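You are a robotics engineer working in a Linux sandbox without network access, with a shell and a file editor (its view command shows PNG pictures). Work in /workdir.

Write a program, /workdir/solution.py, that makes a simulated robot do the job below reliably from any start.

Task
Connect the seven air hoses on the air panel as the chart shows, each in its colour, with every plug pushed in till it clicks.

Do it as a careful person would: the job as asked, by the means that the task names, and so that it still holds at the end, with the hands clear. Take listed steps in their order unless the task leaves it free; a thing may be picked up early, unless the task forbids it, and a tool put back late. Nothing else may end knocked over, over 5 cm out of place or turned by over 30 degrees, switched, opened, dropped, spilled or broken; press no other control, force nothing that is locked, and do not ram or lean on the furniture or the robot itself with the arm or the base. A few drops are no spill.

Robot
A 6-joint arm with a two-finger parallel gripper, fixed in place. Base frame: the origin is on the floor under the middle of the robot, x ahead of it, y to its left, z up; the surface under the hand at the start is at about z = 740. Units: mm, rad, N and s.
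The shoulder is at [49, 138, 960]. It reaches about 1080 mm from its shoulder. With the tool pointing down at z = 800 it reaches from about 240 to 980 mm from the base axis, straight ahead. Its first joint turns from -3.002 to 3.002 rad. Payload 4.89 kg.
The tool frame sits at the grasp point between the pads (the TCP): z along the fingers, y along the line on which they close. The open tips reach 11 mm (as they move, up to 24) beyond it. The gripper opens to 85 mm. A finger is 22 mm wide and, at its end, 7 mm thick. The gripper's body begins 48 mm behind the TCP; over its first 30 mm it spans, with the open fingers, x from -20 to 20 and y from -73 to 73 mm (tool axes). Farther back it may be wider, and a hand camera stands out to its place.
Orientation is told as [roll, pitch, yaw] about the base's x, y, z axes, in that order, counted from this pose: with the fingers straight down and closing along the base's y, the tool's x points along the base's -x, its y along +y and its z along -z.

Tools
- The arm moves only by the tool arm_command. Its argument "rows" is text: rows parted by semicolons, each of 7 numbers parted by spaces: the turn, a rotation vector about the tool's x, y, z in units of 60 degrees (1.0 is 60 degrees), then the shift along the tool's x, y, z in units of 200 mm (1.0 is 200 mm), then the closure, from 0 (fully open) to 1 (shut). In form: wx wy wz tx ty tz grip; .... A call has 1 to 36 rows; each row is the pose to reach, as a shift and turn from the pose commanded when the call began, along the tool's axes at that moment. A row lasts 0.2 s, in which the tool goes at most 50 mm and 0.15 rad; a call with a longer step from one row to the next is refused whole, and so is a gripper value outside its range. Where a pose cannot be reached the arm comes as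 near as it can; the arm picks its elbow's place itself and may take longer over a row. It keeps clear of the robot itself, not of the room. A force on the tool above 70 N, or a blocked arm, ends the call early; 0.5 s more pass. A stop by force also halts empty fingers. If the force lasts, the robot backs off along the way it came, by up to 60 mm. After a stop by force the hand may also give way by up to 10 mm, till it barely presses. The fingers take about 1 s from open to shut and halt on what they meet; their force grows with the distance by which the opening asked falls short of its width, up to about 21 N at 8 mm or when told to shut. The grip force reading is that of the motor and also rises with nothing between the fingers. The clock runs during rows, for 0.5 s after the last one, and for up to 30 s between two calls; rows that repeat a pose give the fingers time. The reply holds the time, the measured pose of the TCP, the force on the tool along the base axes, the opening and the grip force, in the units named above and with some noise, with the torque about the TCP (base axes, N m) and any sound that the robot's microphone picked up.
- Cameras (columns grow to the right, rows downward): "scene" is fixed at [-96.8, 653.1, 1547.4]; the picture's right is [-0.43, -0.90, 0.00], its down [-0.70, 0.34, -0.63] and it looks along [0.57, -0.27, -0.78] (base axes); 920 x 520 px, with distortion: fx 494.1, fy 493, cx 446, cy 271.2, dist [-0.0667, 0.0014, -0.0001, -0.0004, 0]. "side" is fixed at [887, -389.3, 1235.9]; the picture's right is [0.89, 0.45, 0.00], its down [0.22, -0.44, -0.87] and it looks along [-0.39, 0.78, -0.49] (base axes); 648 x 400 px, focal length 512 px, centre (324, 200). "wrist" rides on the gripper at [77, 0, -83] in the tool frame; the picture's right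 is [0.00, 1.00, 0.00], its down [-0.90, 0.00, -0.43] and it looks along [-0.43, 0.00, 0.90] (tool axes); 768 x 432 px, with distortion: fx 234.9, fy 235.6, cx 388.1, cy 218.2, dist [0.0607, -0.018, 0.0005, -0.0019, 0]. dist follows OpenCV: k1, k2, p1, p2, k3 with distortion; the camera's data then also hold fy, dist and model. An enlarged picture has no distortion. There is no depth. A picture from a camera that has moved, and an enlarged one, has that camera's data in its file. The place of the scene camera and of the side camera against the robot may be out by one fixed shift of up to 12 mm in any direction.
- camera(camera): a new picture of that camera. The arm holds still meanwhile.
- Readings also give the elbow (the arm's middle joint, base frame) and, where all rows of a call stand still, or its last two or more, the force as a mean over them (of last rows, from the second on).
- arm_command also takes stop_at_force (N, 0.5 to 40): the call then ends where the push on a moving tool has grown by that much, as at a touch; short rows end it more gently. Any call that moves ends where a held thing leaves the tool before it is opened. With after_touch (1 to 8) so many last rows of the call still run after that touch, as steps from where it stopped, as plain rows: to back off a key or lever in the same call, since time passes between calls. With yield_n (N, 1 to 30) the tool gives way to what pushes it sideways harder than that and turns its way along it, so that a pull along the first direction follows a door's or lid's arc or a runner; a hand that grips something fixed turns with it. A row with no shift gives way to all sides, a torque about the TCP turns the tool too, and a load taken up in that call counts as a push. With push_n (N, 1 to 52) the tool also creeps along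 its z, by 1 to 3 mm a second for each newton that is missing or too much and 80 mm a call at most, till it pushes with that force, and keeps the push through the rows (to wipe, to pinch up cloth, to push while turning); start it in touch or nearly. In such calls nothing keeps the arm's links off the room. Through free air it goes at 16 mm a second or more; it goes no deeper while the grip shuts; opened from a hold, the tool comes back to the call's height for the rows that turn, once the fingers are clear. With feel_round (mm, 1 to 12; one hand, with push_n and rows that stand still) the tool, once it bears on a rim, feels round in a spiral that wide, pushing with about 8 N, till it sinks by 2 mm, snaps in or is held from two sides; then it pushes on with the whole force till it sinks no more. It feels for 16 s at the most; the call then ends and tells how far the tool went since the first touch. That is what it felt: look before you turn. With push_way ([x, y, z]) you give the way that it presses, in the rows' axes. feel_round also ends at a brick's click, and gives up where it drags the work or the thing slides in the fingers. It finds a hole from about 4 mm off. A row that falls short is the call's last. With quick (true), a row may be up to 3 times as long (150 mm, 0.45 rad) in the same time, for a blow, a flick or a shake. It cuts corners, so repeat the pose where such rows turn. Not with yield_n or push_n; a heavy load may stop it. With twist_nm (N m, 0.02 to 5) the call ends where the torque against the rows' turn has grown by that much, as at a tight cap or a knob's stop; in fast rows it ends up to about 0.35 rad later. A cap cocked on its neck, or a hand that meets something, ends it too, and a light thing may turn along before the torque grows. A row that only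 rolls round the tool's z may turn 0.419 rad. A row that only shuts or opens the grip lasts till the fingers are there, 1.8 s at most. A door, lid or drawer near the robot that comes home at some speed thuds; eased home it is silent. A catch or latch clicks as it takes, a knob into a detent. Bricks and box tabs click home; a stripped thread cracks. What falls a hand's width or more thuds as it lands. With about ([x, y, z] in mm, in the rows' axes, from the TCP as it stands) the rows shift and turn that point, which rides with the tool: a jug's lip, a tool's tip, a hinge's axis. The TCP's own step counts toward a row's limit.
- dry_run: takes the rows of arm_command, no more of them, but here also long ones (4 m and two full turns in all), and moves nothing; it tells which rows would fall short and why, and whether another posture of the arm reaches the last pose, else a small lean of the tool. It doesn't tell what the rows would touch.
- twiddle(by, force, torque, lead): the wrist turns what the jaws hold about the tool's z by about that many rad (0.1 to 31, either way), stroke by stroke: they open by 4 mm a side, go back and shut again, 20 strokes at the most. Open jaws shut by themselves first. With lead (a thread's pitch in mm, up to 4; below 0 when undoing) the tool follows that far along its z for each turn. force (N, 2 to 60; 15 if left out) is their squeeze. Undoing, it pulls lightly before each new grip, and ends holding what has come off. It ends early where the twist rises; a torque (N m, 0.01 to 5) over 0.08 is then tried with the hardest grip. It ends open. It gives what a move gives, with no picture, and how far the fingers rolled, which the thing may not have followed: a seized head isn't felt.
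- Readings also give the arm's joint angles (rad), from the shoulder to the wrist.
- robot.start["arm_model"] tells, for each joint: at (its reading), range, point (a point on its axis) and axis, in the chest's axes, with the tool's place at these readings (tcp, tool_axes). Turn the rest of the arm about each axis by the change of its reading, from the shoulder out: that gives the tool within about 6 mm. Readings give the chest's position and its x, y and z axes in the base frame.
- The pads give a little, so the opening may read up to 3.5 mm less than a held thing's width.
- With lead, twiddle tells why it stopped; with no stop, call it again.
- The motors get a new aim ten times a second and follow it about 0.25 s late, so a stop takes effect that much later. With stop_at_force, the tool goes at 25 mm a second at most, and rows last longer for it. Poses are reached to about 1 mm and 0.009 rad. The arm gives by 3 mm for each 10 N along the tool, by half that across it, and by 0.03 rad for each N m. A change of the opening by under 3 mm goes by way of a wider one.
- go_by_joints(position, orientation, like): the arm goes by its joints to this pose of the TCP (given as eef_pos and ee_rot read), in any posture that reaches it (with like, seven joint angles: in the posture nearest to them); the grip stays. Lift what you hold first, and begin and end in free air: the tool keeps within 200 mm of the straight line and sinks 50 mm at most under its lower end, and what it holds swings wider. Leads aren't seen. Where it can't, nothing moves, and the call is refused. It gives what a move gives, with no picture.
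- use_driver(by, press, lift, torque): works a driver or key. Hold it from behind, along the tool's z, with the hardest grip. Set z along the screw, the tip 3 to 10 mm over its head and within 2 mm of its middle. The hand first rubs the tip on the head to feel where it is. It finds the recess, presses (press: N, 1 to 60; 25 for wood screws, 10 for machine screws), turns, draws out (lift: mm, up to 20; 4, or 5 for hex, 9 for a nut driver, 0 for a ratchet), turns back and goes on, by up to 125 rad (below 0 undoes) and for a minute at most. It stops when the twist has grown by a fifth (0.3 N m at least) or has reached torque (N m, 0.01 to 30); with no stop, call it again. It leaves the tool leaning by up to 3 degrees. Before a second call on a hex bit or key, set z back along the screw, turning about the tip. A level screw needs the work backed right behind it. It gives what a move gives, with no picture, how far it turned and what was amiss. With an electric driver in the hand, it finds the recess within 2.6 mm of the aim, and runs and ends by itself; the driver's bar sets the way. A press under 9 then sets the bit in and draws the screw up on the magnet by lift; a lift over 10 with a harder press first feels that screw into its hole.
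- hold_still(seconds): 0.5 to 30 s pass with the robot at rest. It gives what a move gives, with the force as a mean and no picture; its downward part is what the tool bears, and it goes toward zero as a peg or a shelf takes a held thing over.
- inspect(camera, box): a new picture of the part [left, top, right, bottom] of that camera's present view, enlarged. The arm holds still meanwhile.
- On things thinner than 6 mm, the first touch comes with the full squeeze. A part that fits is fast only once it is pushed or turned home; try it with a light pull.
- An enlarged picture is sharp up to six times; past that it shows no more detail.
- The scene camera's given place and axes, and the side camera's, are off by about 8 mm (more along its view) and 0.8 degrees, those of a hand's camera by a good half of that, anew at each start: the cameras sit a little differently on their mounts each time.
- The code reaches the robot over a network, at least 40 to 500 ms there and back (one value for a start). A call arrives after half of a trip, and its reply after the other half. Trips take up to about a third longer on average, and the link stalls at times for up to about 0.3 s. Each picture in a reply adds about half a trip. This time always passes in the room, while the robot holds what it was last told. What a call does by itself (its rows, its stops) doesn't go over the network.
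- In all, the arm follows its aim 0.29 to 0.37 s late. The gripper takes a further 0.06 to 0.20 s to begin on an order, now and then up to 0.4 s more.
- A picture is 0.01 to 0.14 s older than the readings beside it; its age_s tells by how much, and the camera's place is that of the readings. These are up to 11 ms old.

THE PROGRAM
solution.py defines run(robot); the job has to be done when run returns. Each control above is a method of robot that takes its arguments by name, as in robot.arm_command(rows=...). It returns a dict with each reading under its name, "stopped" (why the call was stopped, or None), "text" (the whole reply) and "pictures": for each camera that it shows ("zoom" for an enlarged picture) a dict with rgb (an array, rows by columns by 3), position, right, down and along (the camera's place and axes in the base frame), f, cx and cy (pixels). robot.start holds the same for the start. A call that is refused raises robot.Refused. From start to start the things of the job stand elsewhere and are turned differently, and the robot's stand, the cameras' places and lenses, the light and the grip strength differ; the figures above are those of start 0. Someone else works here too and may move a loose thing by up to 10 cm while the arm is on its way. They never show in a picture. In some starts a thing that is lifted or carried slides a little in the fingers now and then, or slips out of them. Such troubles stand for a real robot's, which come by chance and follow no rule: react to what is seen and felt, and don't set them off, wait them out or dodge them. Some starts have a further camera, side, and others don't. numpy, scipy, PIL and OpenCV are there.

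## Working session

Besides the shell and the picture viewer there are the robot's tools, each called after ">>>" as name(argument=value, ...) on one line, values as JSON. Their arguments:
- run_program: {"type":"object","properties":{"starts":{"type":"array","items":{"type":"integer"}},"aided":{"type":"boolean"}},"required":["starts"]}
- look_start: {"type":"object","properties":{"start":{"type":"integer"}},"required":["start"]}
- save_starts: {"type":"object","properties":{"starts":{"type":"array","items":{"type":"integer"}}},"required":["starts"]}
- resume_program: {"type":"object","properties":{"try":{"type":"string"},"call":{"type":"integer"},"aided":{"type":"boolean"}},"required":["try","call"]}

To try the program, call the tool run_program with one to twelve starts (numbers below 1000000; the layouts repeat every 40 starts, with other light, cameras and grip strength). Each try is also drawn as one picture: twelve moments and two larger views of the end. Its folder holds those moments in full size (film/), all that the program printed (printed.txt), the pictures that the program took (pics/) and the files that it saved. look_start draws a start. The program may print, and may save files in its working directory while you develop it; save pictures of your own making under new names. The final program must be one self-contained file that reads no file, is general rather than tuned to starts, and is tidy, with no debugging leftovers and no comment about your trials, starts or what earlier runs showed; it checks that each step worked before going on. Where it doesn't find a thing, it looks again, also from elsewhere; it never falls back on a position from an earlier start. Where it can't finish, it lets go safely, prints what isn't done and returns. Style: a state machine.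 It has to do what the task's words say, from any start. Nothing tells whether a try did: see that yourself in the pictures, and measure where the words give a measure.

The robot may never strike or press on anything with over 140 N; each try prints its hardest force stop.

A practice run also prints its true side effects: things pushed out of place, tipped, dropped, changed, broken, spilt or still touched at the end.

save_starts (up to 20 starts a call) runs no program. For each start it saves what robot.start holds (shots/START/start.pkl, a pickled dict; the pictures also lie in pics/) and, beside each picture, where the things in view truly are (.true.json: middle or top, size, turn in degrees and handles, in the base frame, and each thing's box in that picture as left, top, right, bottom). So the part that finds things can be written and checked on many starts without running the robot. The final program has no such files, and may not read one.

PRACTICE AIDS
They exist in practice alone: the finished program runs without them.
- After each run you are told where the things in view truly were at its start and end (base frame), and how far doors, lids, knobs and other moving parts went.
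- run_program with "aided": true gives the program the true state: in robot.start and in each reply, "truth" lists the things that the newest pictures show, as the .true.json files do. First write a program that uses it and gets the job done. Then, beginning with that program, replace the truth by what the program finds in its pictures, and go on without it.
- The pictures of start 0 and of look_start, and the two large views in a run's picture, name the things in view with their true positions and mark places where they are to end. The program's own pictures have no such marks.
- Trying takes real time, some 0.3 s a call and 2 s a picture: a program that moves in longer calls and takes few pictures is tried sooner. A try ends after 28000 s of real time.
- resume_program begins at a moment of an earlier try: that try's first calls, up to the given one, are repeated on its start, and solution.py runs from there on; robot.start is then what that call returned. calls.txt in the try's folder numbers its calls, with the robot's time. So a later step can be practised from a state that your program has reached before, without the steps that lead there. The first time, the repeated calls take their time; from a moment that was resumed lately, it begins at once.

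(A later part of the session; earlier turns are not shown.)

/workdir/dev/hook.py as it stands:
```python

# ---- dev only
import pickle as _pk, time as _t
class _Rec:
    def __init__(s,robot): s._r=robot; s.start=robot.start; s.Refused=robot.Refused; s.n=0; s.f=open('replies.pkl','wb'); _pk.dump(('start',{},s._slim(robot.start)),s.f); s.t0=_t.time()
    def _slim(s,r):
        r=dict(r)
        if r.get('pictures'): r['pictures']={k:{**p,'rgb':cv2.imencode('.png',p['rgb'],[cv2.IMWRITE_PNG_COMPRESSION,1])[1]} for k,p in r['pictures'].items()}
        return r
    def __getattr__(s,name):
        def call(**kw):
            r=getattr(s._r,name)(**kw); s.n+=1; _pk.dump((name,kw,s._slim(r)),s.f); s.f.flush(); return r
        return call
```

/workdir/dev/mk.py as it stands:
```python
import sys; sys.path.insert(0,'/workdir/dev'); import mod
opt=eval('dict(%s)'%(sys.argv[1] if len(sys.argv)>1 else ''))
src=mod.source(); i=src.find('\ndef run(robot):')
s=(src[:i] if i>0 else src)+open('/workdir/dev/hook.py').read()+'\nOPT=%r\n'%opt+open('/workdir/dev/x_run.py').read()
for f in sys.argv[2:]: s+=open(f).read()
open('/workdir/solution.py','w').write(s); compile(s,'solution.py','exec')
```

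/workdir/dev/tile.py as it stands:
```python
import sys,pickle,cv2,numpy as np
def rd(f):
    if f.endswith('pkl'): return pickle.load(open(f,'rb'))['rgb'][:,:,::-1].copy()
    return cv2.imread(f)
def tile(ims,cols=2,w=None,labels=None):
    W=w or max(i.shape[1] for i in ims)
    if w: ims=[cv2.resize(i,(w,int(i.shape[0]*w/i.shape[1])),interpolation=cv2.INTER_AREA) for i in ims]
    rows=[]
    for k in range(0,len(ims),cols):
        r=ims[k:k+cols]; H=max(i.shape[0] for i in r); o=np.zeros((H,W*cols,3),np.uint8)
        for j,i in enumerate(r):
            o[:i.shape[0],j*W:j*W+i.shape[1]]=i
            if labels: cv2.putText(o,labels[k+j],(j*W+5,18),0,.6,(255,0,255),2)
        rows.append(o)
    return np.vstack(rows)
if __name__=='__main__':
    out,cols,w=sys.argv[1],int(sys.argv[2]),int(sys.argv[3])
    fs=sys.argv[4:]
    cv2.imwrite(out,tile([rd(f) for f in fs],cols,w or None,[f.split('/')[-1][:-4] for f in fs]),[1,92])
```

>>> run_program(starts=[0,9])

```text
start 0: the program ran to its end; ended at 197 s after 134 calls; force stops 0; side effects: none; picture: runs/009_start0/film.png
truly, at the start (base frame, mm): blue air hose middle [221.0, 602.0, 745.0]; blue hose plug middle [314.0, 576.0, 747.0], turned -99.0 degrees; blue hose plug middle [319.0, 619.0, 747.0], turned 160.0 degrees; yellow air hose middle [780.0, 110.0, 744.0]; yellow hose plug middle [689.0, 144.0, 747.0], turned 125.0 degrees; yellow hose plug middle [713.0, 182.0, 747.0], turned 129.0 degrees; blue air hose middle [657.0, 7.0, 744.0]; blue hose plug middle [576.0, 63.0, 747.0], turned 137.0 degrees; blue hose plug middle [608.0, 93.0, 747.0], turned 134.0 degrees; yellow air hose middle [96.0, 529.0, 744.0]; yellow hose plug middle [173.0, 463.0, 747.0], turned 165.0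 degrees; yellow hose plug middle [188.0, 504.0, 747.0], turned 140.0 degrees; yellow air hose middle [425.0, 688.0, 744.0]; yellow hose plug middle [515.0, 648.0, 747.0], turned 177.0 degrees; yellow hose plug middle [524.0, 691.0, 747.0], turned 162.0 degrees; blue air hose middle [841.0, 145.0, 744.0]
truly, at the end (base frame, mm): blue air hose middle [606.0, 336.0, 832.0]; blue hose plug middle [543.0, 280.0, 797.0], turned -135.0 degrees; blue hose plug middle [605.0, 367.0, 801.0], turned -145.0 degrees; yellow air hose middle [780.0, 110.0, 744.0]; yellow hose plug middle [689.0, 144.0, 747.0], turned 125.0 degrees; yellow hose plug middle [713.0, 182.0, 747.0], turned 129.0 degrees; blue air hose middle [657.0, 7.0, 744.0]; blue hose plug middle [576.0, 63.0, 747.0], turned 137.0 degrees; blue hose plug middle [608.0, 93.0, 747.0], turned 134.0 degrees; yellow air hose middle [95.0, 530.0, 744.0]; yellow hose plug middle [173.0, 463.0, 747.0], turned 170.0 degrees; yellow hose plug middle [176.0, 492.0, 747.0], turned 103.0 degrees; yellow air hose middle [425.0, 688.0, 744.0]; yellow hose plug middle [515.0, 648.0, 747.0], turned 177.0 degrees; yellow hose plug middle [524.0, 691.0, 747.0], turned 162.0 degrees; blue air hose middle [841.0, 145.0, 744.0]
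joined [('G', '7'), ('E', '6')] clock 196.6 real 231

start 9: the program ran to its end; ended at 199 s after 133 calls; force stops 0; side effects: none; picture: runs/009_start9/film.png
truly, at the start (base frame, mm): blue air hose middle [411.0, 537.0, 744.0]; blue hose plug middle [441.0, 443.0, 747.0], turned 125.0 degrees; blue hose plug middle [479.0, 465.0, 747.0], turned 120.0 degrees; yellow air hose middle [882.0, -100.0, 744.0]; yellow hose plug middle [825.0, -20.0, 747.0], turned 119.0 degrees; yellow hose plug middle [866.0, -3.0, 747.0], turned 109.0 degrees; blue air hose middle [780.0, -118.0, 744.0]; blue hose plug middle [713.0, -46.0, 747.0], turned 123.0 degrees; blue hose plug middle [752.0, -24.0, 747.0], turned 121.0 degrees; yellow air hose middle [259.0, 355.0, 744.0]; yellow hose plug middle [336.0, 294.0, 747.0], turned 164.0 degrees; yellow hose plug middle [355.0, 334.0, 747.0], turned 148.0 degrees; yellow air hose middle [494.0, 571.0, 744.0]; yellow hose plug middle [550.0, 489.0, 747.0], turned 146.0 degrees; yellow hose plug middle [580.0, 522.0, 747.0], turned 130.0 degrees; blue air hose middle [988.0, 88.0, 744.0]
truly, at the end (base frame, mm): blue air hose middle [753.0, 172.0, 839.0]; blue hose plug middle [684.0, 139.0, 797.0], turned -135.0 degrees; blue hose plug middle [747.0, 227.0, 801.0], turned -165.0 degrees; yellow air hose middle [882.0, -100.0, 744.0]; yellow hose plug middle [825.0, -20.0, 747.0], turned 119.0 degrees; yellow hose plug middle [866.0, -3.0, 747.0], turned 109.0 degrees; blue air hose middle [780.0, -118.0, 744.0]; blue hose plug middle [713.0, -46.0, 747.0], turned 123.0 degrees; blue hose plug middle [752.0, -24.0, 747.0], turned 121.0 degrees; yellow air hose middle [259.0, 355.0, 744.0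]; yellow hose plug middle [336.0, 294.0, 747.0], turned 164.0 degrees; yellow hose plug middle [355.0, 334.0, 747.0], turned 148.0 degrees; yellow air hose middle [494.0, 571.0, 744.0]; yellow hose plug middle [550.0, 489.0, 747.0], turned 146.0 degrees; yellow hose plug middle [580.0, 522.0, 747.0], turned 130.0 degrees; blue air hose middle [988.0, 88.0, 744.0]
joined [('G', '7'), ('E', '6')] clock 198.5 real 212
```

```bash
cd /workdir && cat runs/009_start0/log.txt; cat runs/009_start9/log.txt | grep -v '^\[.*\(NEXT\|SIGHT\|RELEASE\)'; ls runs/009_start0 runs/009_start0/st; python3 dev/tile.py view/a.png 4 480 runs/009_start0/w*side.jpg
```

```text
[0] t=0 real=0 FIND_PANEL None-None 
[2] t=4 real=5 CALIBRATE None-None 
[14] t=22 real=25 READ_CHART None-None 
[16] t=25 real=28 NEXT_HOSE None-None 
[18] t=25 real=31 SEARCH 7-G 
[20] t=30 real=33 SIGHT 7-G 
[24] t=33 real=38 GRASP 7-G (-273.8 -143.6 6.9) yaw 26 pitch 0 m0.92
   located ('(-273.7 -143.8 7.2) yaw 26 pitch 0', 0.9)
[31] t=46 real=46 CARRY 7-G held [-1.81  0.   24.85] slant 45 gap 15.9
[34] t=61 real=64 INSERT 7-G held [-1.81  0.   24.85] slant 45 gap 15.9
poke 0 0 [ 0.   0.4 -2.4] [-0.9   2.55  3.66]
push [  0.7   0.8 -11.1] [-1.25  1.72  9.57] ['heard: snap']
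[42] t=68 real=77 RELEASE 7-G held [-1.81  0.   24.85] slant 45 gap 15.9
[45] t=73 real=79 SIGHT 7-G 
[49] t=76 real=84 GRASP 7-G (-82.9 -69.2 42.0) yaw -176 pitch 1 m1.00
   located ('(-83.0 -69.1 41.8) yaw -175 pitch -1', 0.86)
[56] t=87 real=91 CARRY 7-G held [-2.36  0.   26.27] slant 45 gap 16.0
[58] t=93 real=95 INSERT 7-G held [-2.36  0.   26.27] slant 45 gap 16.0
poke 0 0 [-0.4  0.9 -2.7] [ 2.78 -0.34  2.62]
push [-0.4  0.8 -8.4] [ 2.52 -0.51 12.32] []
push [ -0.4   1.1 -12. ] [ 1.58 -0.02 11.78] ['heard: snap']
[67] t=102 real=107 RELEASE 7-G held [-2.36  0.   26.27] slant 45 gap 16.0
[70] t=106 real=112 NEXT_HOSE 7-G 
[72] t=106 real=115 SEARCH 6-E 
[74] t=111 real=120 SIGHT 6-E 
[78] t=114 real=124 GRASP 6-E (-261.2 -94.5 7.0) yaw 55 pitch 0 m0.91
   located ('(-260.6 -93.8 7.1) yaw 55 pitch 0', 0.87)
[85] t=126 real=132 CARRY 6-E held [-1.5   0.   25.37] slant 45 gap 15.9
[88] t=143 real=152 INSERT 6-E held [-1.5   0.   25.37] slant 45 gap 15.9
poke 0 0 [ 0.3  0.2 -2.7] [-0.26  1.84  3.33]
push [  0.8   0.1 -10.5] [ 0.29  1.92 11.91] ['heard: snap']
[96] t=150 real=166 RELEASE 6-E held [-1.5   0.   25.37] slant 45 gap 15.9
[99] t=154 real=169 SIGHT 6-E 
[103] t=157 real=175 GRASP 6-E (-152.5 -69.5 41.9) yaw -158 pitch 0 m1.00
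   located ('(-153.0 -69.4 41.5) yaw -158 pitch -0', 0.9)
[110] t=168 real=184 CARRY 6-E held [-2.77  0.   24.96] slant 45 gap 16.2
[112] t=174 real=192 INSERT 6-E held [-2.77  0.   24.96] slant 45 gap 16.2
poke 0 0 [-0.8  0.8  0.1] [-0.9  -0.86  8.72]
poke 2 0 [-0.9  0.3  0.1] [ 1.14 -1.74  8.52]
poke -2 0 [ 1.7  1.3 -2.6] [1.87 3.09 2.95]
push [  1.6   1.3 -11. ] [0.72 1.39 9.69] []
push [  1.4   1.6 -12.8] [ 0.71  1.57 10.76] ['heard: snap']
[129] t=192 real=221 RELEASE 6-E held [-2.77  0.   24.96] slant 45 gap 16.2
[132] t=197 real=228 NEXT_HOSE 6-E 
[0] t=0 real=0 FIND_PANEL None-None 
[2] t=4 real=5 CALIBRATE None-None 
[14] t=23 real=23 READ_CHART None-None 
[18] t=26 real=29 SEARCH 7-G 
[24] t=34 real=36 GRASP 7-G (-249.4 -153.6 6.9) yaw 17 pitch 0 m1.00
   located ('(-249.7 -154.2 7.5) yaw 16 pitch -1', 0.88)
[31] t=47 real=44 CARRY 7-G held [-2.25  0.   24.55] slant 45 gap 15.8
[34] t=63 real=61 INSERT 7-G held [-2.25  0.   24.55] slant 45 gap 15.8
poke 0 0 [ 0.1 -0.1  0.8] [-1.03  0.47 10.62]
poke 2 0 [ 0.2 -2.7 -2.4] [-0.6  -1.39  2.31]
push [  0.2  -2.2 -11.9] [-2.32 -1.37  9.21] ['heard: snap']
[53] t=82 real=84 GRASP 7-G (-83.3 -52.3 41.9) yaw -173 pitch -0 m0.84
   located ('(-83.6 -53.0 42.5) yaw -174 pitch 0', 0.83)
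[60] t=94 real=90 CARRY 7-G held [-1.04 -0.   24.43] slant 45 gap 15.9
[62] t=100 real=95 INSERT 7-G held [-1.04 -0.   24.43] slant 45 gap 15.9
poke 0 0 [ 0.4 -0.8 -2.9] [-4.27 -2.75  4.22]
push [  0.4  -1.2 -11.4] [-3.72 -2.58  9.24] ['heard: snap']
[75] t=112 real=113 SEARCH 6-E 
[81] t=120 real=123 GRASP 6-E (-303.4 -61.5 7.0) yaw -15 pitch 0 m1.00
   located ('(-303.5 -62.0 7.4) yaw -15 pitch 0', 0.91)
[88] t=132 real=131 CARRY 6-E held [-2.61  0.   24.92] slant 45 gap 15.9
[91] t=147 real=147 INSERT 6-E held [-2.61  0.   24.92] slant 45 gap 15.9
poke 0 0 [ 0.5 -0.8 -2.2] [-0.29  0.71  8.27]
poke 2 0 [ 0.2 -1.5 -2.5] [ 1.5  -0.33  3.62]
push [  0.3  -1.5 -11.2] [-0.88  0.37  9.11] ['heard: snap']
[110] t=167 real=175 GRASP 6-E (-173.1 -53.4 41.9) yaw 175 pitch 0 m1.00
   located ('(-172.4 -54.1 42.5) yaw 174 pitch 0', 0.84)
[117] t=179 real=183 CARRY 6-E held [-1.99 -0.   25.17] slant 45 gap 16.1
[119] t=185 real=191 INSERT 6-E held [-1.99 -0.   25.17] slant 45 gap 16.1
poke 0 0 [ 0.  -0.7 -2.9] [-0.96 -2.51  2.4 ]
push [ 0.2 -0.7 -8.9] [-3.85 -4.26 11.68] []
push [  0.2  -0.8 -12.6] [-4.03 -3.66  9.48] ['heard: snap']
runs/009_start0:
calls.txt
film
film.png
log.txt
pics
printed.txt
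replies.pkl
solution.py
st
w016_NEXT_HOSE_side.jpg
w017_NEXT_HOSE_scene.jpg
w020_SIGHT_side.jpg
w021_SIGHT_scene.jpg
w034_INSERT_side.jpg
w035_INSERT_scene.jpg
w045_SIGHT_side.jpg
w046_SIGHT_scene.jpg
w058_INSERT_side.jpg
w059_INSERT_scene.jpg
w070_NEXT_HOSE_side.jpg
w071_NEXT_HOSE_scene.jpg
w074_SIGHT_side.jpg
w075_SIGHT_scene.jpg
w088_INSERT_side.jpg
w089_INSERT_scene.jpg
w099_SIGHT_side.jpg
w100_SIGHT_scene.jpg
w112_INSERT_side.jpg
w113_INSERT_scene.jpg
w132_NEXT_HOSE_side.jpg
w133_NEXT_HOSE_scene.jpg

runs/009_start0/st:
018_NEXT_HOSE.pkl
018_SEARCH.pkl
022_SIGHT.pkl
031_CARRY.pkl
036_INSERT.pkl
047_SIGHT.pkl
056_CARRY.pkl
060_INSERT.pkl
072_NEXT_HOSE.pkl
072_SEARCH.pkl
076_SIGHT.pkl
085_CARRY.pkl
090_INSERT.pkl
101_SIGHT.pkl
110_CARRY.pkl
114_INSERT.pkl
134_NEXT_HOSE.pkl
```

View /workdir/view/a.png

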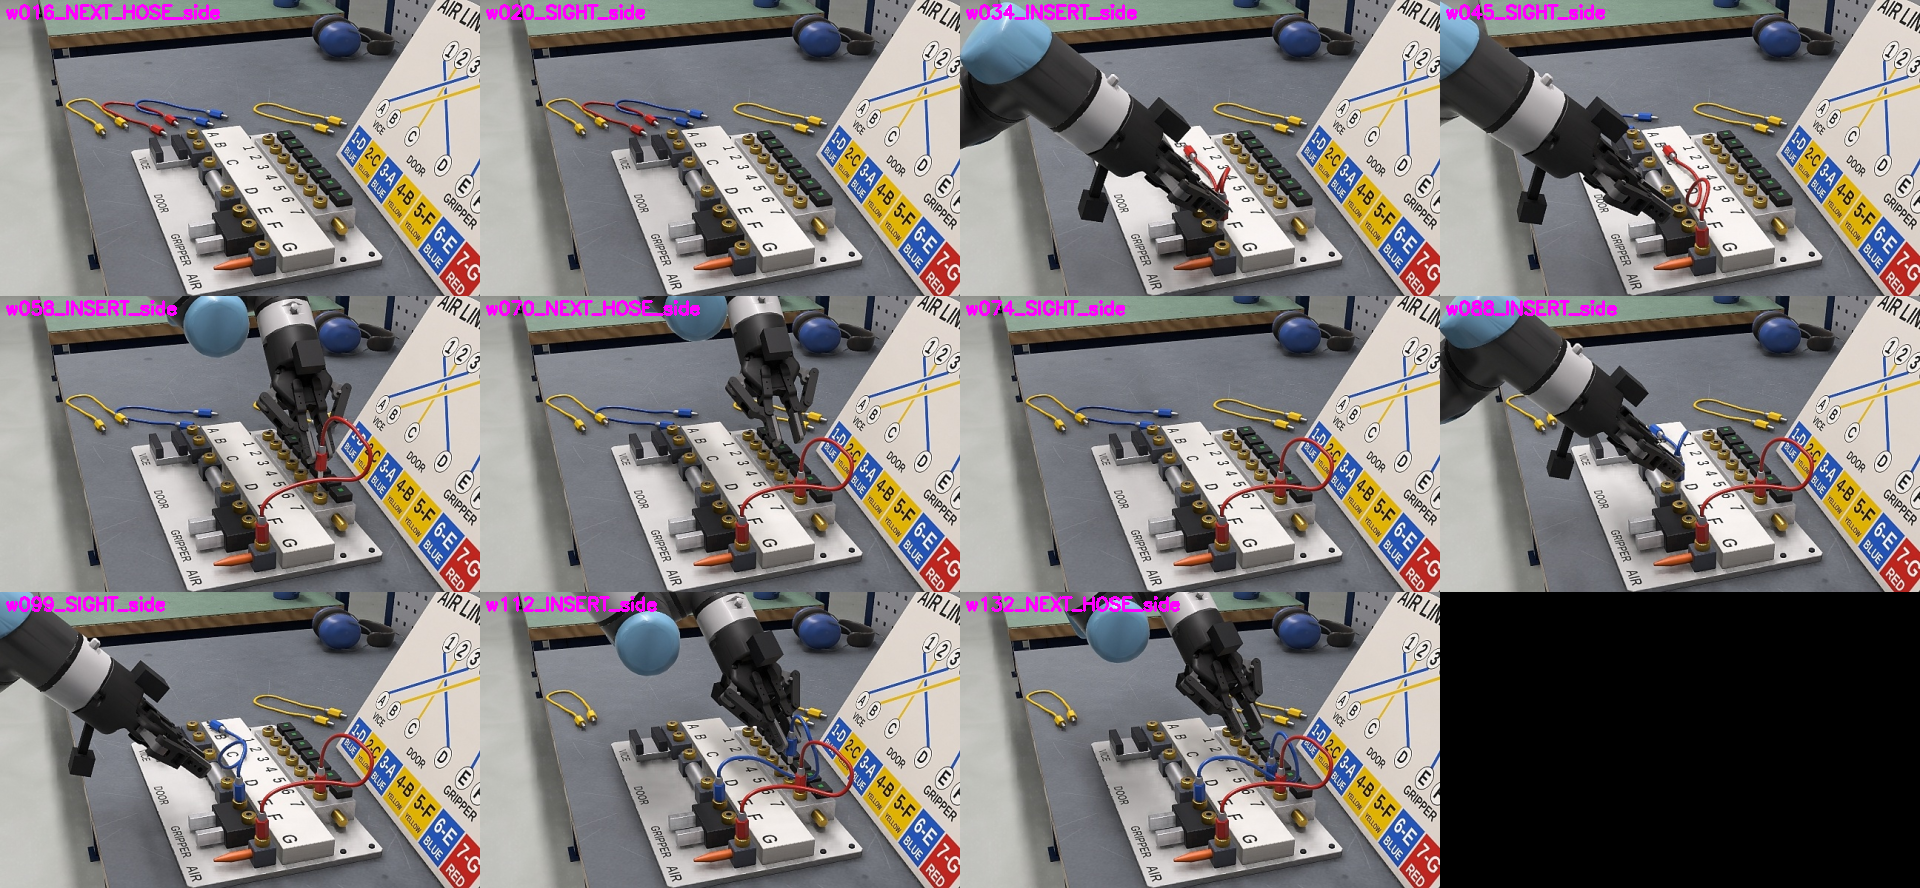

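```bash
cd /workdir && python3 dev/mk.py "watch=('NEXT_HOSE','RECOVER')"
```

```text
(no output)
```

>>> run_program(starts=[0,24,28,35])

```text
start 0: the program ran to its end; ended at 385 s after 226 calls; force stops 0; side effects: ap blue hose5 b is still touched; picture: runs/010_start0/film.png
truly, at the start (base frame, mm): blue air hose middle [221.0, 602.0, 745.0]; blue hose plug middle [314.0, 576.0, 747.0], turned -99.0 degrees; blue hose plug middle [319.0, 619.0, 747.0], turned 160.0 degrees; yellow air hose middle [780.0, 110.0, 744.0]; yellow hose plug middle [689.0, 144.0, 747.0], turned 125.0 degrees; yellow hose plug middle [713.0, 182.0, 747.0], turned 129.0 degrees; blue air hose middle [657.0, 7.0, 744.0]; blue hose plug middle [576.0, 63.0, 747.0], turned 137.0 degrees; blue hose plug middle [608.0, 93.0, 747.0], turned 134.0 degrees; yellow air hose middle [96.0, 529.0, 744.0]; yellow hose plug middle [173.0, 463.0, 747.0], turned 165.0 degrees; yellow hose plug middle [188.0, 504.0, 747.0], turned 140.0 degrees; yellow air hose middle [425.0, 688.0, 744.0]; yellow hose plug middle [515.0, 648.0, 747.0], turned 177.0 degrees; yellow hose plug middle [524.0, 691.0, 747.0], turned 162.0 degrees; blue air hose middle [841.0, 145.0, 744.0]
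truly, at the end (base frame, mm): blue air hose middle [611.0, 313.0, 830.0]; blue hose plug middle [543.0, 280.0, 797.0], turned -135.0 degrees; blue hose plug middle [605.0, 368.0, 802.0], turned -165.0 degrees; yellow air hose middle [780.0, 110.0, 744.0]; yellow hose plug middle [689.0, 144.0, 747.0], turned 125.0 degrees; yellow hose plug middle [713.0, 182.0, 747.0], turned 129.0 degrees; blue air hose middle [657.0, 7.0, 744.0]; blue hose plug middle [576.0, 63.0, 747.0], turned 137.0 degrees; blue hose plug middle [608.0, 93.0, 747.0], turned 134.0 degrees; yellow air hose middle [594.0, 335.0, 832.0]; yellow hose plug middle [569.0, 253.0, 798.0], turned -134.0 degrees; yellow hose plug middle [581.0, 392.0, 801.0], turned -165.0 degrees; yellow air hose middle [478.0, 421.0, 833.0]; yellow hose plug middle [393.0, 430.0, 797.0], turned -135.0 degrees; yellow hose plug middle [557.0, 416.0, 802.0], turned -144.0 degrees; blue air hose middle [328.0, 363.0, 1037.0]
joined [('G', '7'), ('E', '6'), ('F', '5'), ('B', '4')] clock 383.9 real 430

start 24: the program ran to its end; ended at 168 s after 108 calls; force stops 0; side effects: ap blue hose0 b is still touched; picture: runs/010_start24/film.png
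truly, at the start (base frame, mm): blue air hose middle [532.0, 675.0, 744.0]; blue hose plug middle [585.0, 593.0, 747.0], turned 140.0 degrees; blue hose plug middle [616.0, 624.0, 747.0], turned 135.0 degrees; yellow air hose middle [1012.0, 116.0, 746.0]; yellow hose plug middle [937.0, 178.0, 747.0], turned 55.0 degrees; yellow hose plug middle [971.0, 204.0, 747.0], turned -47.0 degrees; blue air hose middle [934.0, 30.0, 744.0]; blue hose plug middle [849.0, 78.0, 747.0], turned 141.0 degrees; blue hose plug middle [879.0, 110.0, 747.0], turned 138.0 degrees; yellow air hose middle [403.0, 548.0, 744.0]; yellow hose plug middle [463.0, 470.0, 747.0], turned 149.0 degrees; yellow hose plug middle [491.0, 504.0, 747.0], turned 134.0 degrees; yellow air hose middle [577.0, 785.0, 744.0]; yellow hose plug middle [616.0, 695.0, 747.0], turned 135.0 degrees; yellow hose plug middle [651.0, 721.0, 747.0], turned 120.0 degrees; blue air hose middle [1047.0, 158.0, 744.0]
truly, at the end (base frame, mm): blue air hose middle [855.0, 370.0, 843.0]; blue hose plug middle [790.0, 315.0, 797.0], turned -135.0 degrees; blue hose plug middle [852.0, 403.0, 805.0], turned -105.0 degrees; yellow air hose middle [1012.0, 116.0, 746.0]; yellow hose plug middle [937.0, 178.0, 747.0], turned 55.0 degrees; yellow hose plug middle [971.0, 204.0, 747.0], turned -47.0 degrees; blue air hose middle [934.0, 30.0, 744.0]; blue hose plug middle [849.0, 78.0, 747.0], turned 141.0 degrees; blue hose plug middle [879.0, 110.0, 747.0], turned 138.0 degrees; yellow air hose middle [403.0, 548.0, 744.0]; yellow hose plug middle [463.0, 470.0, 747.0], turned 149.0 degrees; yellow hose plug middle [491.0, 504.0, 747.0], turned 134.0 degrees; yellow air hose middle [577.0, 785.0, 744.0]; yellow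 hose plug middle [616.0, 695.0, 747.0], turned 135.0 degrees; yellow hose plug middle [651.0, 721.0, 747.0], turned 120.0 degrees; blue air hose middle [1047.0, 158.0, 744.0]
joined [('G', '7')] clock 167.6 real 198

start 28: the program ran to its end; ended at 83 s after 41 calls; force stops 0; side effects: ap red hose6 b is still touched; picture: runs/010_start28/film.png
truly, at the start (base frame, mm): blue air hose middle [375.0, 621.0, 744.0]; blue hose plug middle [419.0, 534.0, 747.0], turned 157.0 degrees; blue hose plug middle [454.0, 561.0, 747.0], turned 147.0 degrees; yellow air hose middle [853.0, 34.0, 744.0]; yellow hose plug middle [788.0, 107.0, 747.0], turned 125.0 degrees; yellow hose plug middle [827.0, 128.0, 747.0], turned 114.0 degrees; blue air hose middle [695.0, -40.0, 743.0]; blue hose plug middle [650.0, 47.0, 747.0], turned 104.0 degrees; blue hose plug middle [692.0, 58.0, 747.0], turned 51.0 degrees; yellow air hose middle [281.0, 530.0, 746.0]; yellow hose plug middle [279.0, 431.0, 747.0], turned 172.0 degrees; yellow hose plug middle [322.0, 441.0, 747.0], turned -82.0 degrees; yellow air hose middle [441.0, 651.0, 744.0]; yellow hose plug middle [497.0, 569.0, 747.0], turned 122.0 degrees; yellow hose plug middle [525.0, 602.0, 747.0], turned 103.0 degrees; blue air hose middle [942.0, 238.0, 744.0]
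truly, at the end (base frame, mm): blue air hose middle [375.0, 621.0, 744.0]; blue hose plug middle [419.0, 534.0, 747.0], turned 157.0 degrees; blue hose plug middle [454.0, 561.0, 747.0], turned 147.0 degrees; yellow air hose middle [853.0, 34.0, 744.0]; yellow hose plug middle [788.0, 107.0, 747.0], turned 125.0 degrees; yellow hose plug middle [827.0, 128.0, 747.0], turned 114.0 degrees; blue air hose middle [695.0, -40.0, 743.0]; blue hose plug middle [650.0, 47.0, 747.0], turned 104.0 degrees; blue hose plug middle [692.0, 58.0, 747.0], turned 51.0 degrees; yellow air hose middle [283.0, 530.0, 744.0]; yellow hose plug middle [279.0, 431.0, 747.0], turned 102.0 degrees; yellow hose plug middle [322.0, 441.0, 747.0], turned 67.0 degrees; yellow air hose middle [441.0, 651.0, 744.0]; yellow hose plug middle [497.0, 569.0, 747.0], turned 122.0 degrees; yellow hose plug middle [525.0, 602.0, 747.0], turned 103.0 degrees; blue air hose middle [942.0, 238.0, 744.0]
joined [] clock 81.2 real 95

start 35: the program ran to its end; ended at 169 s after 87 calls; force stops 0; side effects: ap blue hose0 a is still touched; picture: runs/010_start35/film.png
truly, at the start (base frame, mm): blue air hose middle [532.0, 609.0, 744.0]; blue hose plug middle [572.0, 519.0, 747.0], turned 131.0 degrees; blue hose plug middle [607.0, 545.0, 747.0], turned 126.0 degrees; yellow air hose middle [1012.0, 48.0, 744.0]; yellow hose plug middle [922.0, 86.0, 747.0], turned 150.0 degrees; yellow hose plug middle [948.0, 122.0, 747.0], turned 140.0 degrees; blue air hose middle [943.0, -34.0, 744.0]; blue hose plug middle [855.0, 8.0, 747.0], turned 145.0 degrees; blue hose plug middle [882.0, 43.0, 747.0], turned 142.0 degrees; yellow air hose middle [388.0, 490.0, 744.0]; yellow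 hose plug middle [423.0, 398.0, 747.0], turned 132.0 degrees; yellow hose plug middle [459.0, 422.0, 747.0], turned 117.0 degrees; yellow air hose middle [671.0, 725.0, 744.0]; yellow hose plug middle [722.0, 641.0, 747.0], turned 143.0 degrees; yellow hose plug middle [754.0, 671.0, 747.0], turned 127.0 degrees; blue air hose middle [1065.0, 103.0, 744.0]
truly, at the end (base frame, mm): blue air hose middle [755.0, 353.0, 830.0]; blue hose plug middle [792.0, 245.0, 808.0], turned -129.0 degrees; blue hose plug middle [640.0, 428.0, 782.0], turned -102.0 degrees; yellow air hose middle [1012.0, 48.0, 744.0]; yellow hose plug middle [922.0, 86.0, 747.0], turned 150.0 degrees; yellow hose plug middle [948.0, 122.0, 747.0], turned 140.0 degrees; blue air hose middle [943.0, -34.0, 744.0]; blue hose plug middle [855.0, 8.0, 747.0], turned 145.0 degrees; blue hose plug middle [882.0, 43.0, 747.0], turned 142.0 degrees; yellow air hose middle [388.0, 490.0, 744.0]; yellow hose plug middle [423.0, 398.0, 747.0], turned 132.0 degrees; yellow hose plug middle [459.0, 422.0, 747.0], turned 117.0 degrees; yellow air hose middle [671.0, 725.0, 744.0]; yellow hose plug middle [722.0, 641.0, 747.0], turned 143.0 degrees; yellow hose plug middle [754.0, 671.0, 747.0], turned 127.0 degrees; blue air hose middle [1065.0, 103.0, 744.0]
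joined [('G', '7')] clock 167.6 real 187
```

```bash
cd /workdir && cat > dev/lg.sh <<'EOF'
#!/bin/bash
for d in "$@"; do echo "== $d"; grep -v '^\[.*\(NEXT_HOSE\|SIGHT\|RELEASE\|INSERT\)' $d/log.txt | sed 's/real=[0-9]* //' | cut -c1-150; done
EOF
chmod +x dev/lg.sh; dev/lg.sh runs/010_start0 runs/010_start24
```

```text
== runs/010_start0
[0] t=0 FIND_PANEL None-None 
[2] t=4 CALIBRATE None-None 
[14] t=22 READ_CHART None-None 
[18] t=25 SEARCH 7-G 
[22] t=32 GRASP 7-G (-273.8 -143.9 6.9) yaw 26 pitch 0 m0.92
   located ('(-273.8 -144.0 7.1) yaw 26 pitch 0', 0.9)
[29] t=45 CARRY 7-G held [-1.27  0.   24.85] slant 45 gap 16.1
poke 0 0 [ 0.1  0.8 -2.1] [-0.36 -0.28  3.27]
push [  0.2   0.9 -11.3] [-0.08  0.75 10.34] ['heard: snap']
[43] t=74 GRASP 7-G (-80.4 -49.6 42.0) yaw -173 pitch -0 m0.93
   located ('(-80.6 -49.7 42.0) yaw -174 pitch -0', 0.88)
[50] t=85 CARRY 7-G held [-1.9  -0.   24.57] slant 45 gap 16.1
poke 0 0 [ 0.   1.3 -3. ] [1.66 0.81 2.59]
push [ -0.1   1.3 -10.7] [-0.45 -0.64  9.38] []
push [  0.1   1.6 -12.7] [ 1.35  0.99 11.86] ['heard: snap']
[64] t=104 SEARCH 6-E 
[68] t=110 GRASP 6-E (-275.0 -49.5 7.0) yaw 47 pitch 0 m0.89
   located ('(-274.7 -48.1 6.0) yaw 47 pitch 0', 0.9)
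[75] t=124 CARRY 6-E held [-2.45  0.   25.56] slant 45 gap 16.1
poke 0 0 [0.4 0.3 1.4] [ 0.4   0.55 12.33]
poke 2 0 [ 0.4 -1.8  1.5] [-0.73  0.63 14.78]
poke -2 0 [ 0.3  2.3 -2.8] [ 0.05 -0.01  3.47]
push [  0.4   2.5 -11.1] [-0.22  1.16 10.97] ['heard: snap']
[97] t=162 GRASP 6-E (-170.9 -48.3 41.9) yaw 172 pitch 0 m0.98
   located ('(-170.9 -48.2 41.7) yaw 172 pitch -1', 0.91)
[104] t=174 CARRY 6-E held [-2.37 -0.   25.39] slant 45 gap 16.0
poke 0 0 [ 0.2  0.9 -2.7] [2.37 1.36 1.87]
push [  0.2   1.3 -11.2] [ 1.52 -1.45  9.86] ['heard: snap']
[117] t=191 SEARCH 5-F 
[121] t=199 GRASP 5-F (-305.8 -238.8 6.9) yaw 10 pitch 0 m1.00
   located ('(-306.4 -238.9 6.9) yaw 10 pitch 0', 0.9)
[128] t=211 CARRY 5-F held [-1.24  0.   25.  ] slant 45 gap 16.0
poke 0 0 [ 0.2  0.1 -3.3] [0.78 1.68 4.11]
push [  0.4   0.3 -10.7] [ 2.82  1.5  11.18] ['heard: snap']
[142] t=240 GRASP 5-F (-138.7 -50.1 41.9) yaw 178 pitch -0 m1.00
   located ('(-138.9 -49.4 41.1) yaw 179 pitch -1', 0.89)
[149] t=251 CARRY 5-F held [-0.99  0.   26.18] slant 49 gap 16.0
poke 0 0 [ 0.1  0.8 -3.3] [-0.61 -0.01  2.92]
push [  0.4   1.  -10.4] [ 0.65  0.17 11.39] []
push [  0.4   1.3 -12.5] [ 2.8  -0.95 13.64] ['heard: snap']
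[163] t=270 SEARCH 4-B 
[167] t=278 GRASP 4-B (-195.1 133.5 6.9) yaw 34 pitch 0 m0.86
   located ('(-195.1 133.8 6.6) yaw 34 pitch 0', 0.86)
[174] t=291 CARRY 4-B held [-1.76 -0.   25.57] slant 45 gap 16.2
poke 0 0 [ 0.1  1.  -2.3] [ 0.34 -0.36  4.  ]
push [  0.1   1.  -11. ] [ 0.31 -0.13 10.21] ['heard: snap']
[188] t=320 GRASP 4-B (-355.6 -45.2 7.0) yaw -179 pitch -0 m0.90
   located ('(-355.8 -44.9 6.6) yaw -179 pitch -0', 0.9)
[195] t=332 CARRY 4-B held [-1.91 -0.   24.67] slant 45 gap 16.3
poke 0 0 [ 0.2  1.1 -3.1] [1.71 0.21 2.28]
push [  0.2   1.1 -11.7] [1.03 1.19 9.18] ['heard: snap']
[208] t=350 SEARCH 3-A 
[214] t=361 GRASP 3-A (302.0 41.5 7.0) yaw 170 pitch 0 m1.00
   located ('(302.1 41.8 6.6) yaw 171 pitch -1', 0.93)
[221] t=373 CARRY 3-A held [-2.13 -0.   25.31] slant 45 gap 16.0
CARRY: row 1 steps farther than a row can; nothing moved
[223] t=384 RECOVER 3-A held [-2.13 -0.   25.31] slant 45 gap 16.0
[225] t=384 FINISH 3-A held [-2.13 -0.   25.31] slant 45 gap 16.0
Not done: blue hose 1-D
Not done: yellow hose 2-C
Not done: blue hose 3-A
== runs/010_start24
[0] t=0 FIND_PANEL None-None 
[2] t=5 CALIBRATE None-None 
[14] t=22 READ_CHART None-None 
[18] t=25 SEARCH 7-G 
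[22] t=31 GRASP 7-G (-264.6 -132.9 7.0) yaw 7 pitch 0 m1.00
   located ('(-264.6 -132.5 6.6) yaw 6 pitch -0', 0.8)
[29] t=42 CARRY 7-G held [-2.02 -0.   25.2 ] slant 45 gap 16.0
poke 0 0 [ 0.4 -0.1 -2.5] [ 2.34 -1.83  3.12]
push [ 0.5  0.1 -7.6] [-1.3  -0.62 11.14] []
push [  0.6   0.2 -11.8] [ 0.53 -1.99  9.21] ['heard: snap']
[44] t=71 GRASP 7-G (-77.8 -41.2 42.0) yaw -177 pitch -0 m0.93
   located ('(-77.6 -41.1 42.0) yaw -179 pitch 1', 0.88)
[51] t=82 CARRY 7-G held [-2.14 -0.   24.73] slant 45 gap 16.1
poke 0 0 [ 0.4  0.3 -3.8] [ 1.28 -0.97  1.86]
push [ 0.5 -0.1 -9.2] [-1.55 -1.77 10.1 ] []
push [  0.5  -0.1 -13.1] [-0.38 -3.05  9.32] ['heard: snap']
[65] t=99 SEARCH 6-E 
[69] t=105 GRASP 6-E (-257.1 -54.8 7.0) yaw 0 pitch -0 m0.94
   located ('(-256.9 -54.4 6.6) yaw 0 pitch 0', 0.86)
[76] t=116 CARRY 6-E held [-2.39  0.   25.13] slant 45 gap 15.9
poke 0 0 [ 0.7  0.2 -1.9] [1.8  0.62 2.74]
push [  0.7  -0.3 -10.5] [ 0.72 -1.93  9.15] ['heard: snap']
[90] t=144 GRASP 6-E (-172.8 -61.8 42.0) yaw 180 pitch 0 m1.00
   located ('(-172.8 -61.8 42.0) yaw 180 pitch 0', 0.91)
[97] t=155 CARRY 6-E held [-1.57  0.   25.3 ] slant 45 gap 16.0
poke 0 0 [ 0.3 -0.4 -3. ] [ 1.2  -0.04  1.16]
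push [ 0.2 -0.3 -9. ] [-0.95 -0.91  8.99] []
push [ 0.3 -0.3 -9.8] [-1.57 -1.56 11.75] []
INSERT: the plug didn't click in
[106] t=168 RECOVER 6-E held [-1.57  0.   25.3 ] slant 45 gap 16.0
[108] t=168 FINISH 6-E held [-1.57  0.   25.3 ] slant 45 gap 16.0
Not done: blue hose 1-D
Not done: yellow hose 2-C
Not done: blue hose 3-A
Not done: yellow hose 4-B
Not done: yellow hose 5-F
Not done: blue hose 6-E
```

```bash
cd /workdir && dev/lg.sh runs/010_start28 runs/010_start35; ls runs/010_start24/pics | grep png | tail -3; python3 dev/tile.py view/a.png 3 640 $(ls runs/010_start0/w*side.jpg | tail -3) $(ls runs/010_start0/w*scene.jpg | tail -3) $(ls runs/010_start24/w*.jpg | tail -2) $(ls runs/010_start24/pics/*.png | tail -3 | head -1)
```

```text
== runs/010_start28
[0] t=0 FIND_PANEL None-None 
[2] t=4 CALIBRATE None-None 
[14] t=27 READ_CHART None-None 
[18] t=31 SEARCH 7-G 
[22] t=40 GRASP 7-G (-251.4 -102.6 7.0) yaw 1 pitch 0 m1.00
   located ('(-251.4 -101.6 5.9) yaw 1 pitch -0', 0.91)
[29] t=55 CARRY 7-G held [-2.07 -0.   25.56] slant 45 gap 16.1
poke 0 0 [-0.1 -0.3 -0.6] [0.39 0.28 4.19]
push [ 0.2  1.8 -2.6] [ 0.07  2.39 22.65] []
push [ 0.2  1.5 -5.4] [ 0.39  2.64 23.62] []
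INSERT: the plug didn't click in
[39] t=81 RECOVER 7-G held [-2.07 -0.   25.56] slant 45 gap 16.1
[41] t=81 FINISH 7-G held [-2.07 -0.   25.56] slant 45 gap 16.1
Not done: blue hose 1-D
Not done: yellow hose 2-C
Not done: blue hose 3-A
Not done: yellow hose 4-B
Not done: yellow hose 5-F
Not done: blue hose 6-E
Not done: red hose 7-G
== runs/010_start35
[0] t=0 FIND_PANEL None-None 
[2] t=4 CALIBRATE None-None 
[14] t=26 READ_CHART None-None 
[18] t=30 SEARCH 7-G 
[22] t=38 GRASP 7-G (-314.6 -163.0 7.0) yaw -11 pitch -0 m1.00
   located ('(-314.7 -162.6 6.6) yaw -11 pitch 0', 0.83)
[29] t=52 CARRY 7-G held [-2.33  0.   25.03] slant 45 gap 16.0
poke 0 0 [-1.1  1.  -3.1] [-1.12  2.44  1.75]
push [-1.4  0.9 -9.6] [-2.28  3.47 10.53] []
push [ -1.4   1.  -13.8] [-1.94  4.37  9.33] ['heard: snap']
[44] t=86 GRASP 7-G (-85.9 -50.9 42.0) yaw -179 pitch 0 m1.00
   located ('(-85.9 -51.6 42.7) yaw -178 pitch -1', 0.69)
[51] t=99 CARRY 7-G held [-1.81 -0.   24.81] slant 45 gap 16.0
poke 0 0 [-0.4  0.5 -2.4] [0.95 1.53 3.86]
push [ -0.3   0.5 -10. ] [-1.12  1.69  9.26] ['heard: snap']
[64] t=119 SEARCH 6-E 
[68] t=128 GRASP 6-E (-264.5 -65.6 7.0) yaw -9 pitch -0 m1.00
   located ('(-264.6 -65.4 6.7) yaw -9 pitch 0', 0.81)
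[75] t=141 CARRY 6-E held [-2.25  0.   25.18] slant 45 gap 16.0
poke 0 0 [ 0.2 -0.1 -0.9] [ 0.24 -1.52  4.28]
push [ 0.6  1.9 -1.6] [-0.67  2.47 22.74] []
push [ -0.2   0.8 -16.7] [ 3.32  3.02 23.36] []
INSERT: the plug didn't click in
[85] t=168 RECOVER 6-E held [-2.25  0.   25.18] slant 45 gap 16.0
[87] t=168 FINISH 6-E held [-2.25  0.   25.18] slant 45 gap 16.0
Not done: blue hose 1-D
Not done: yellow hose 2-C
Not done: blue hose 3-A
Not done: yellow hose 4-B
Not done: yellow hose 5-F
Not done: blue hose 6-E
123_zoom.png
130_zoom.png
131_zoom.png
```

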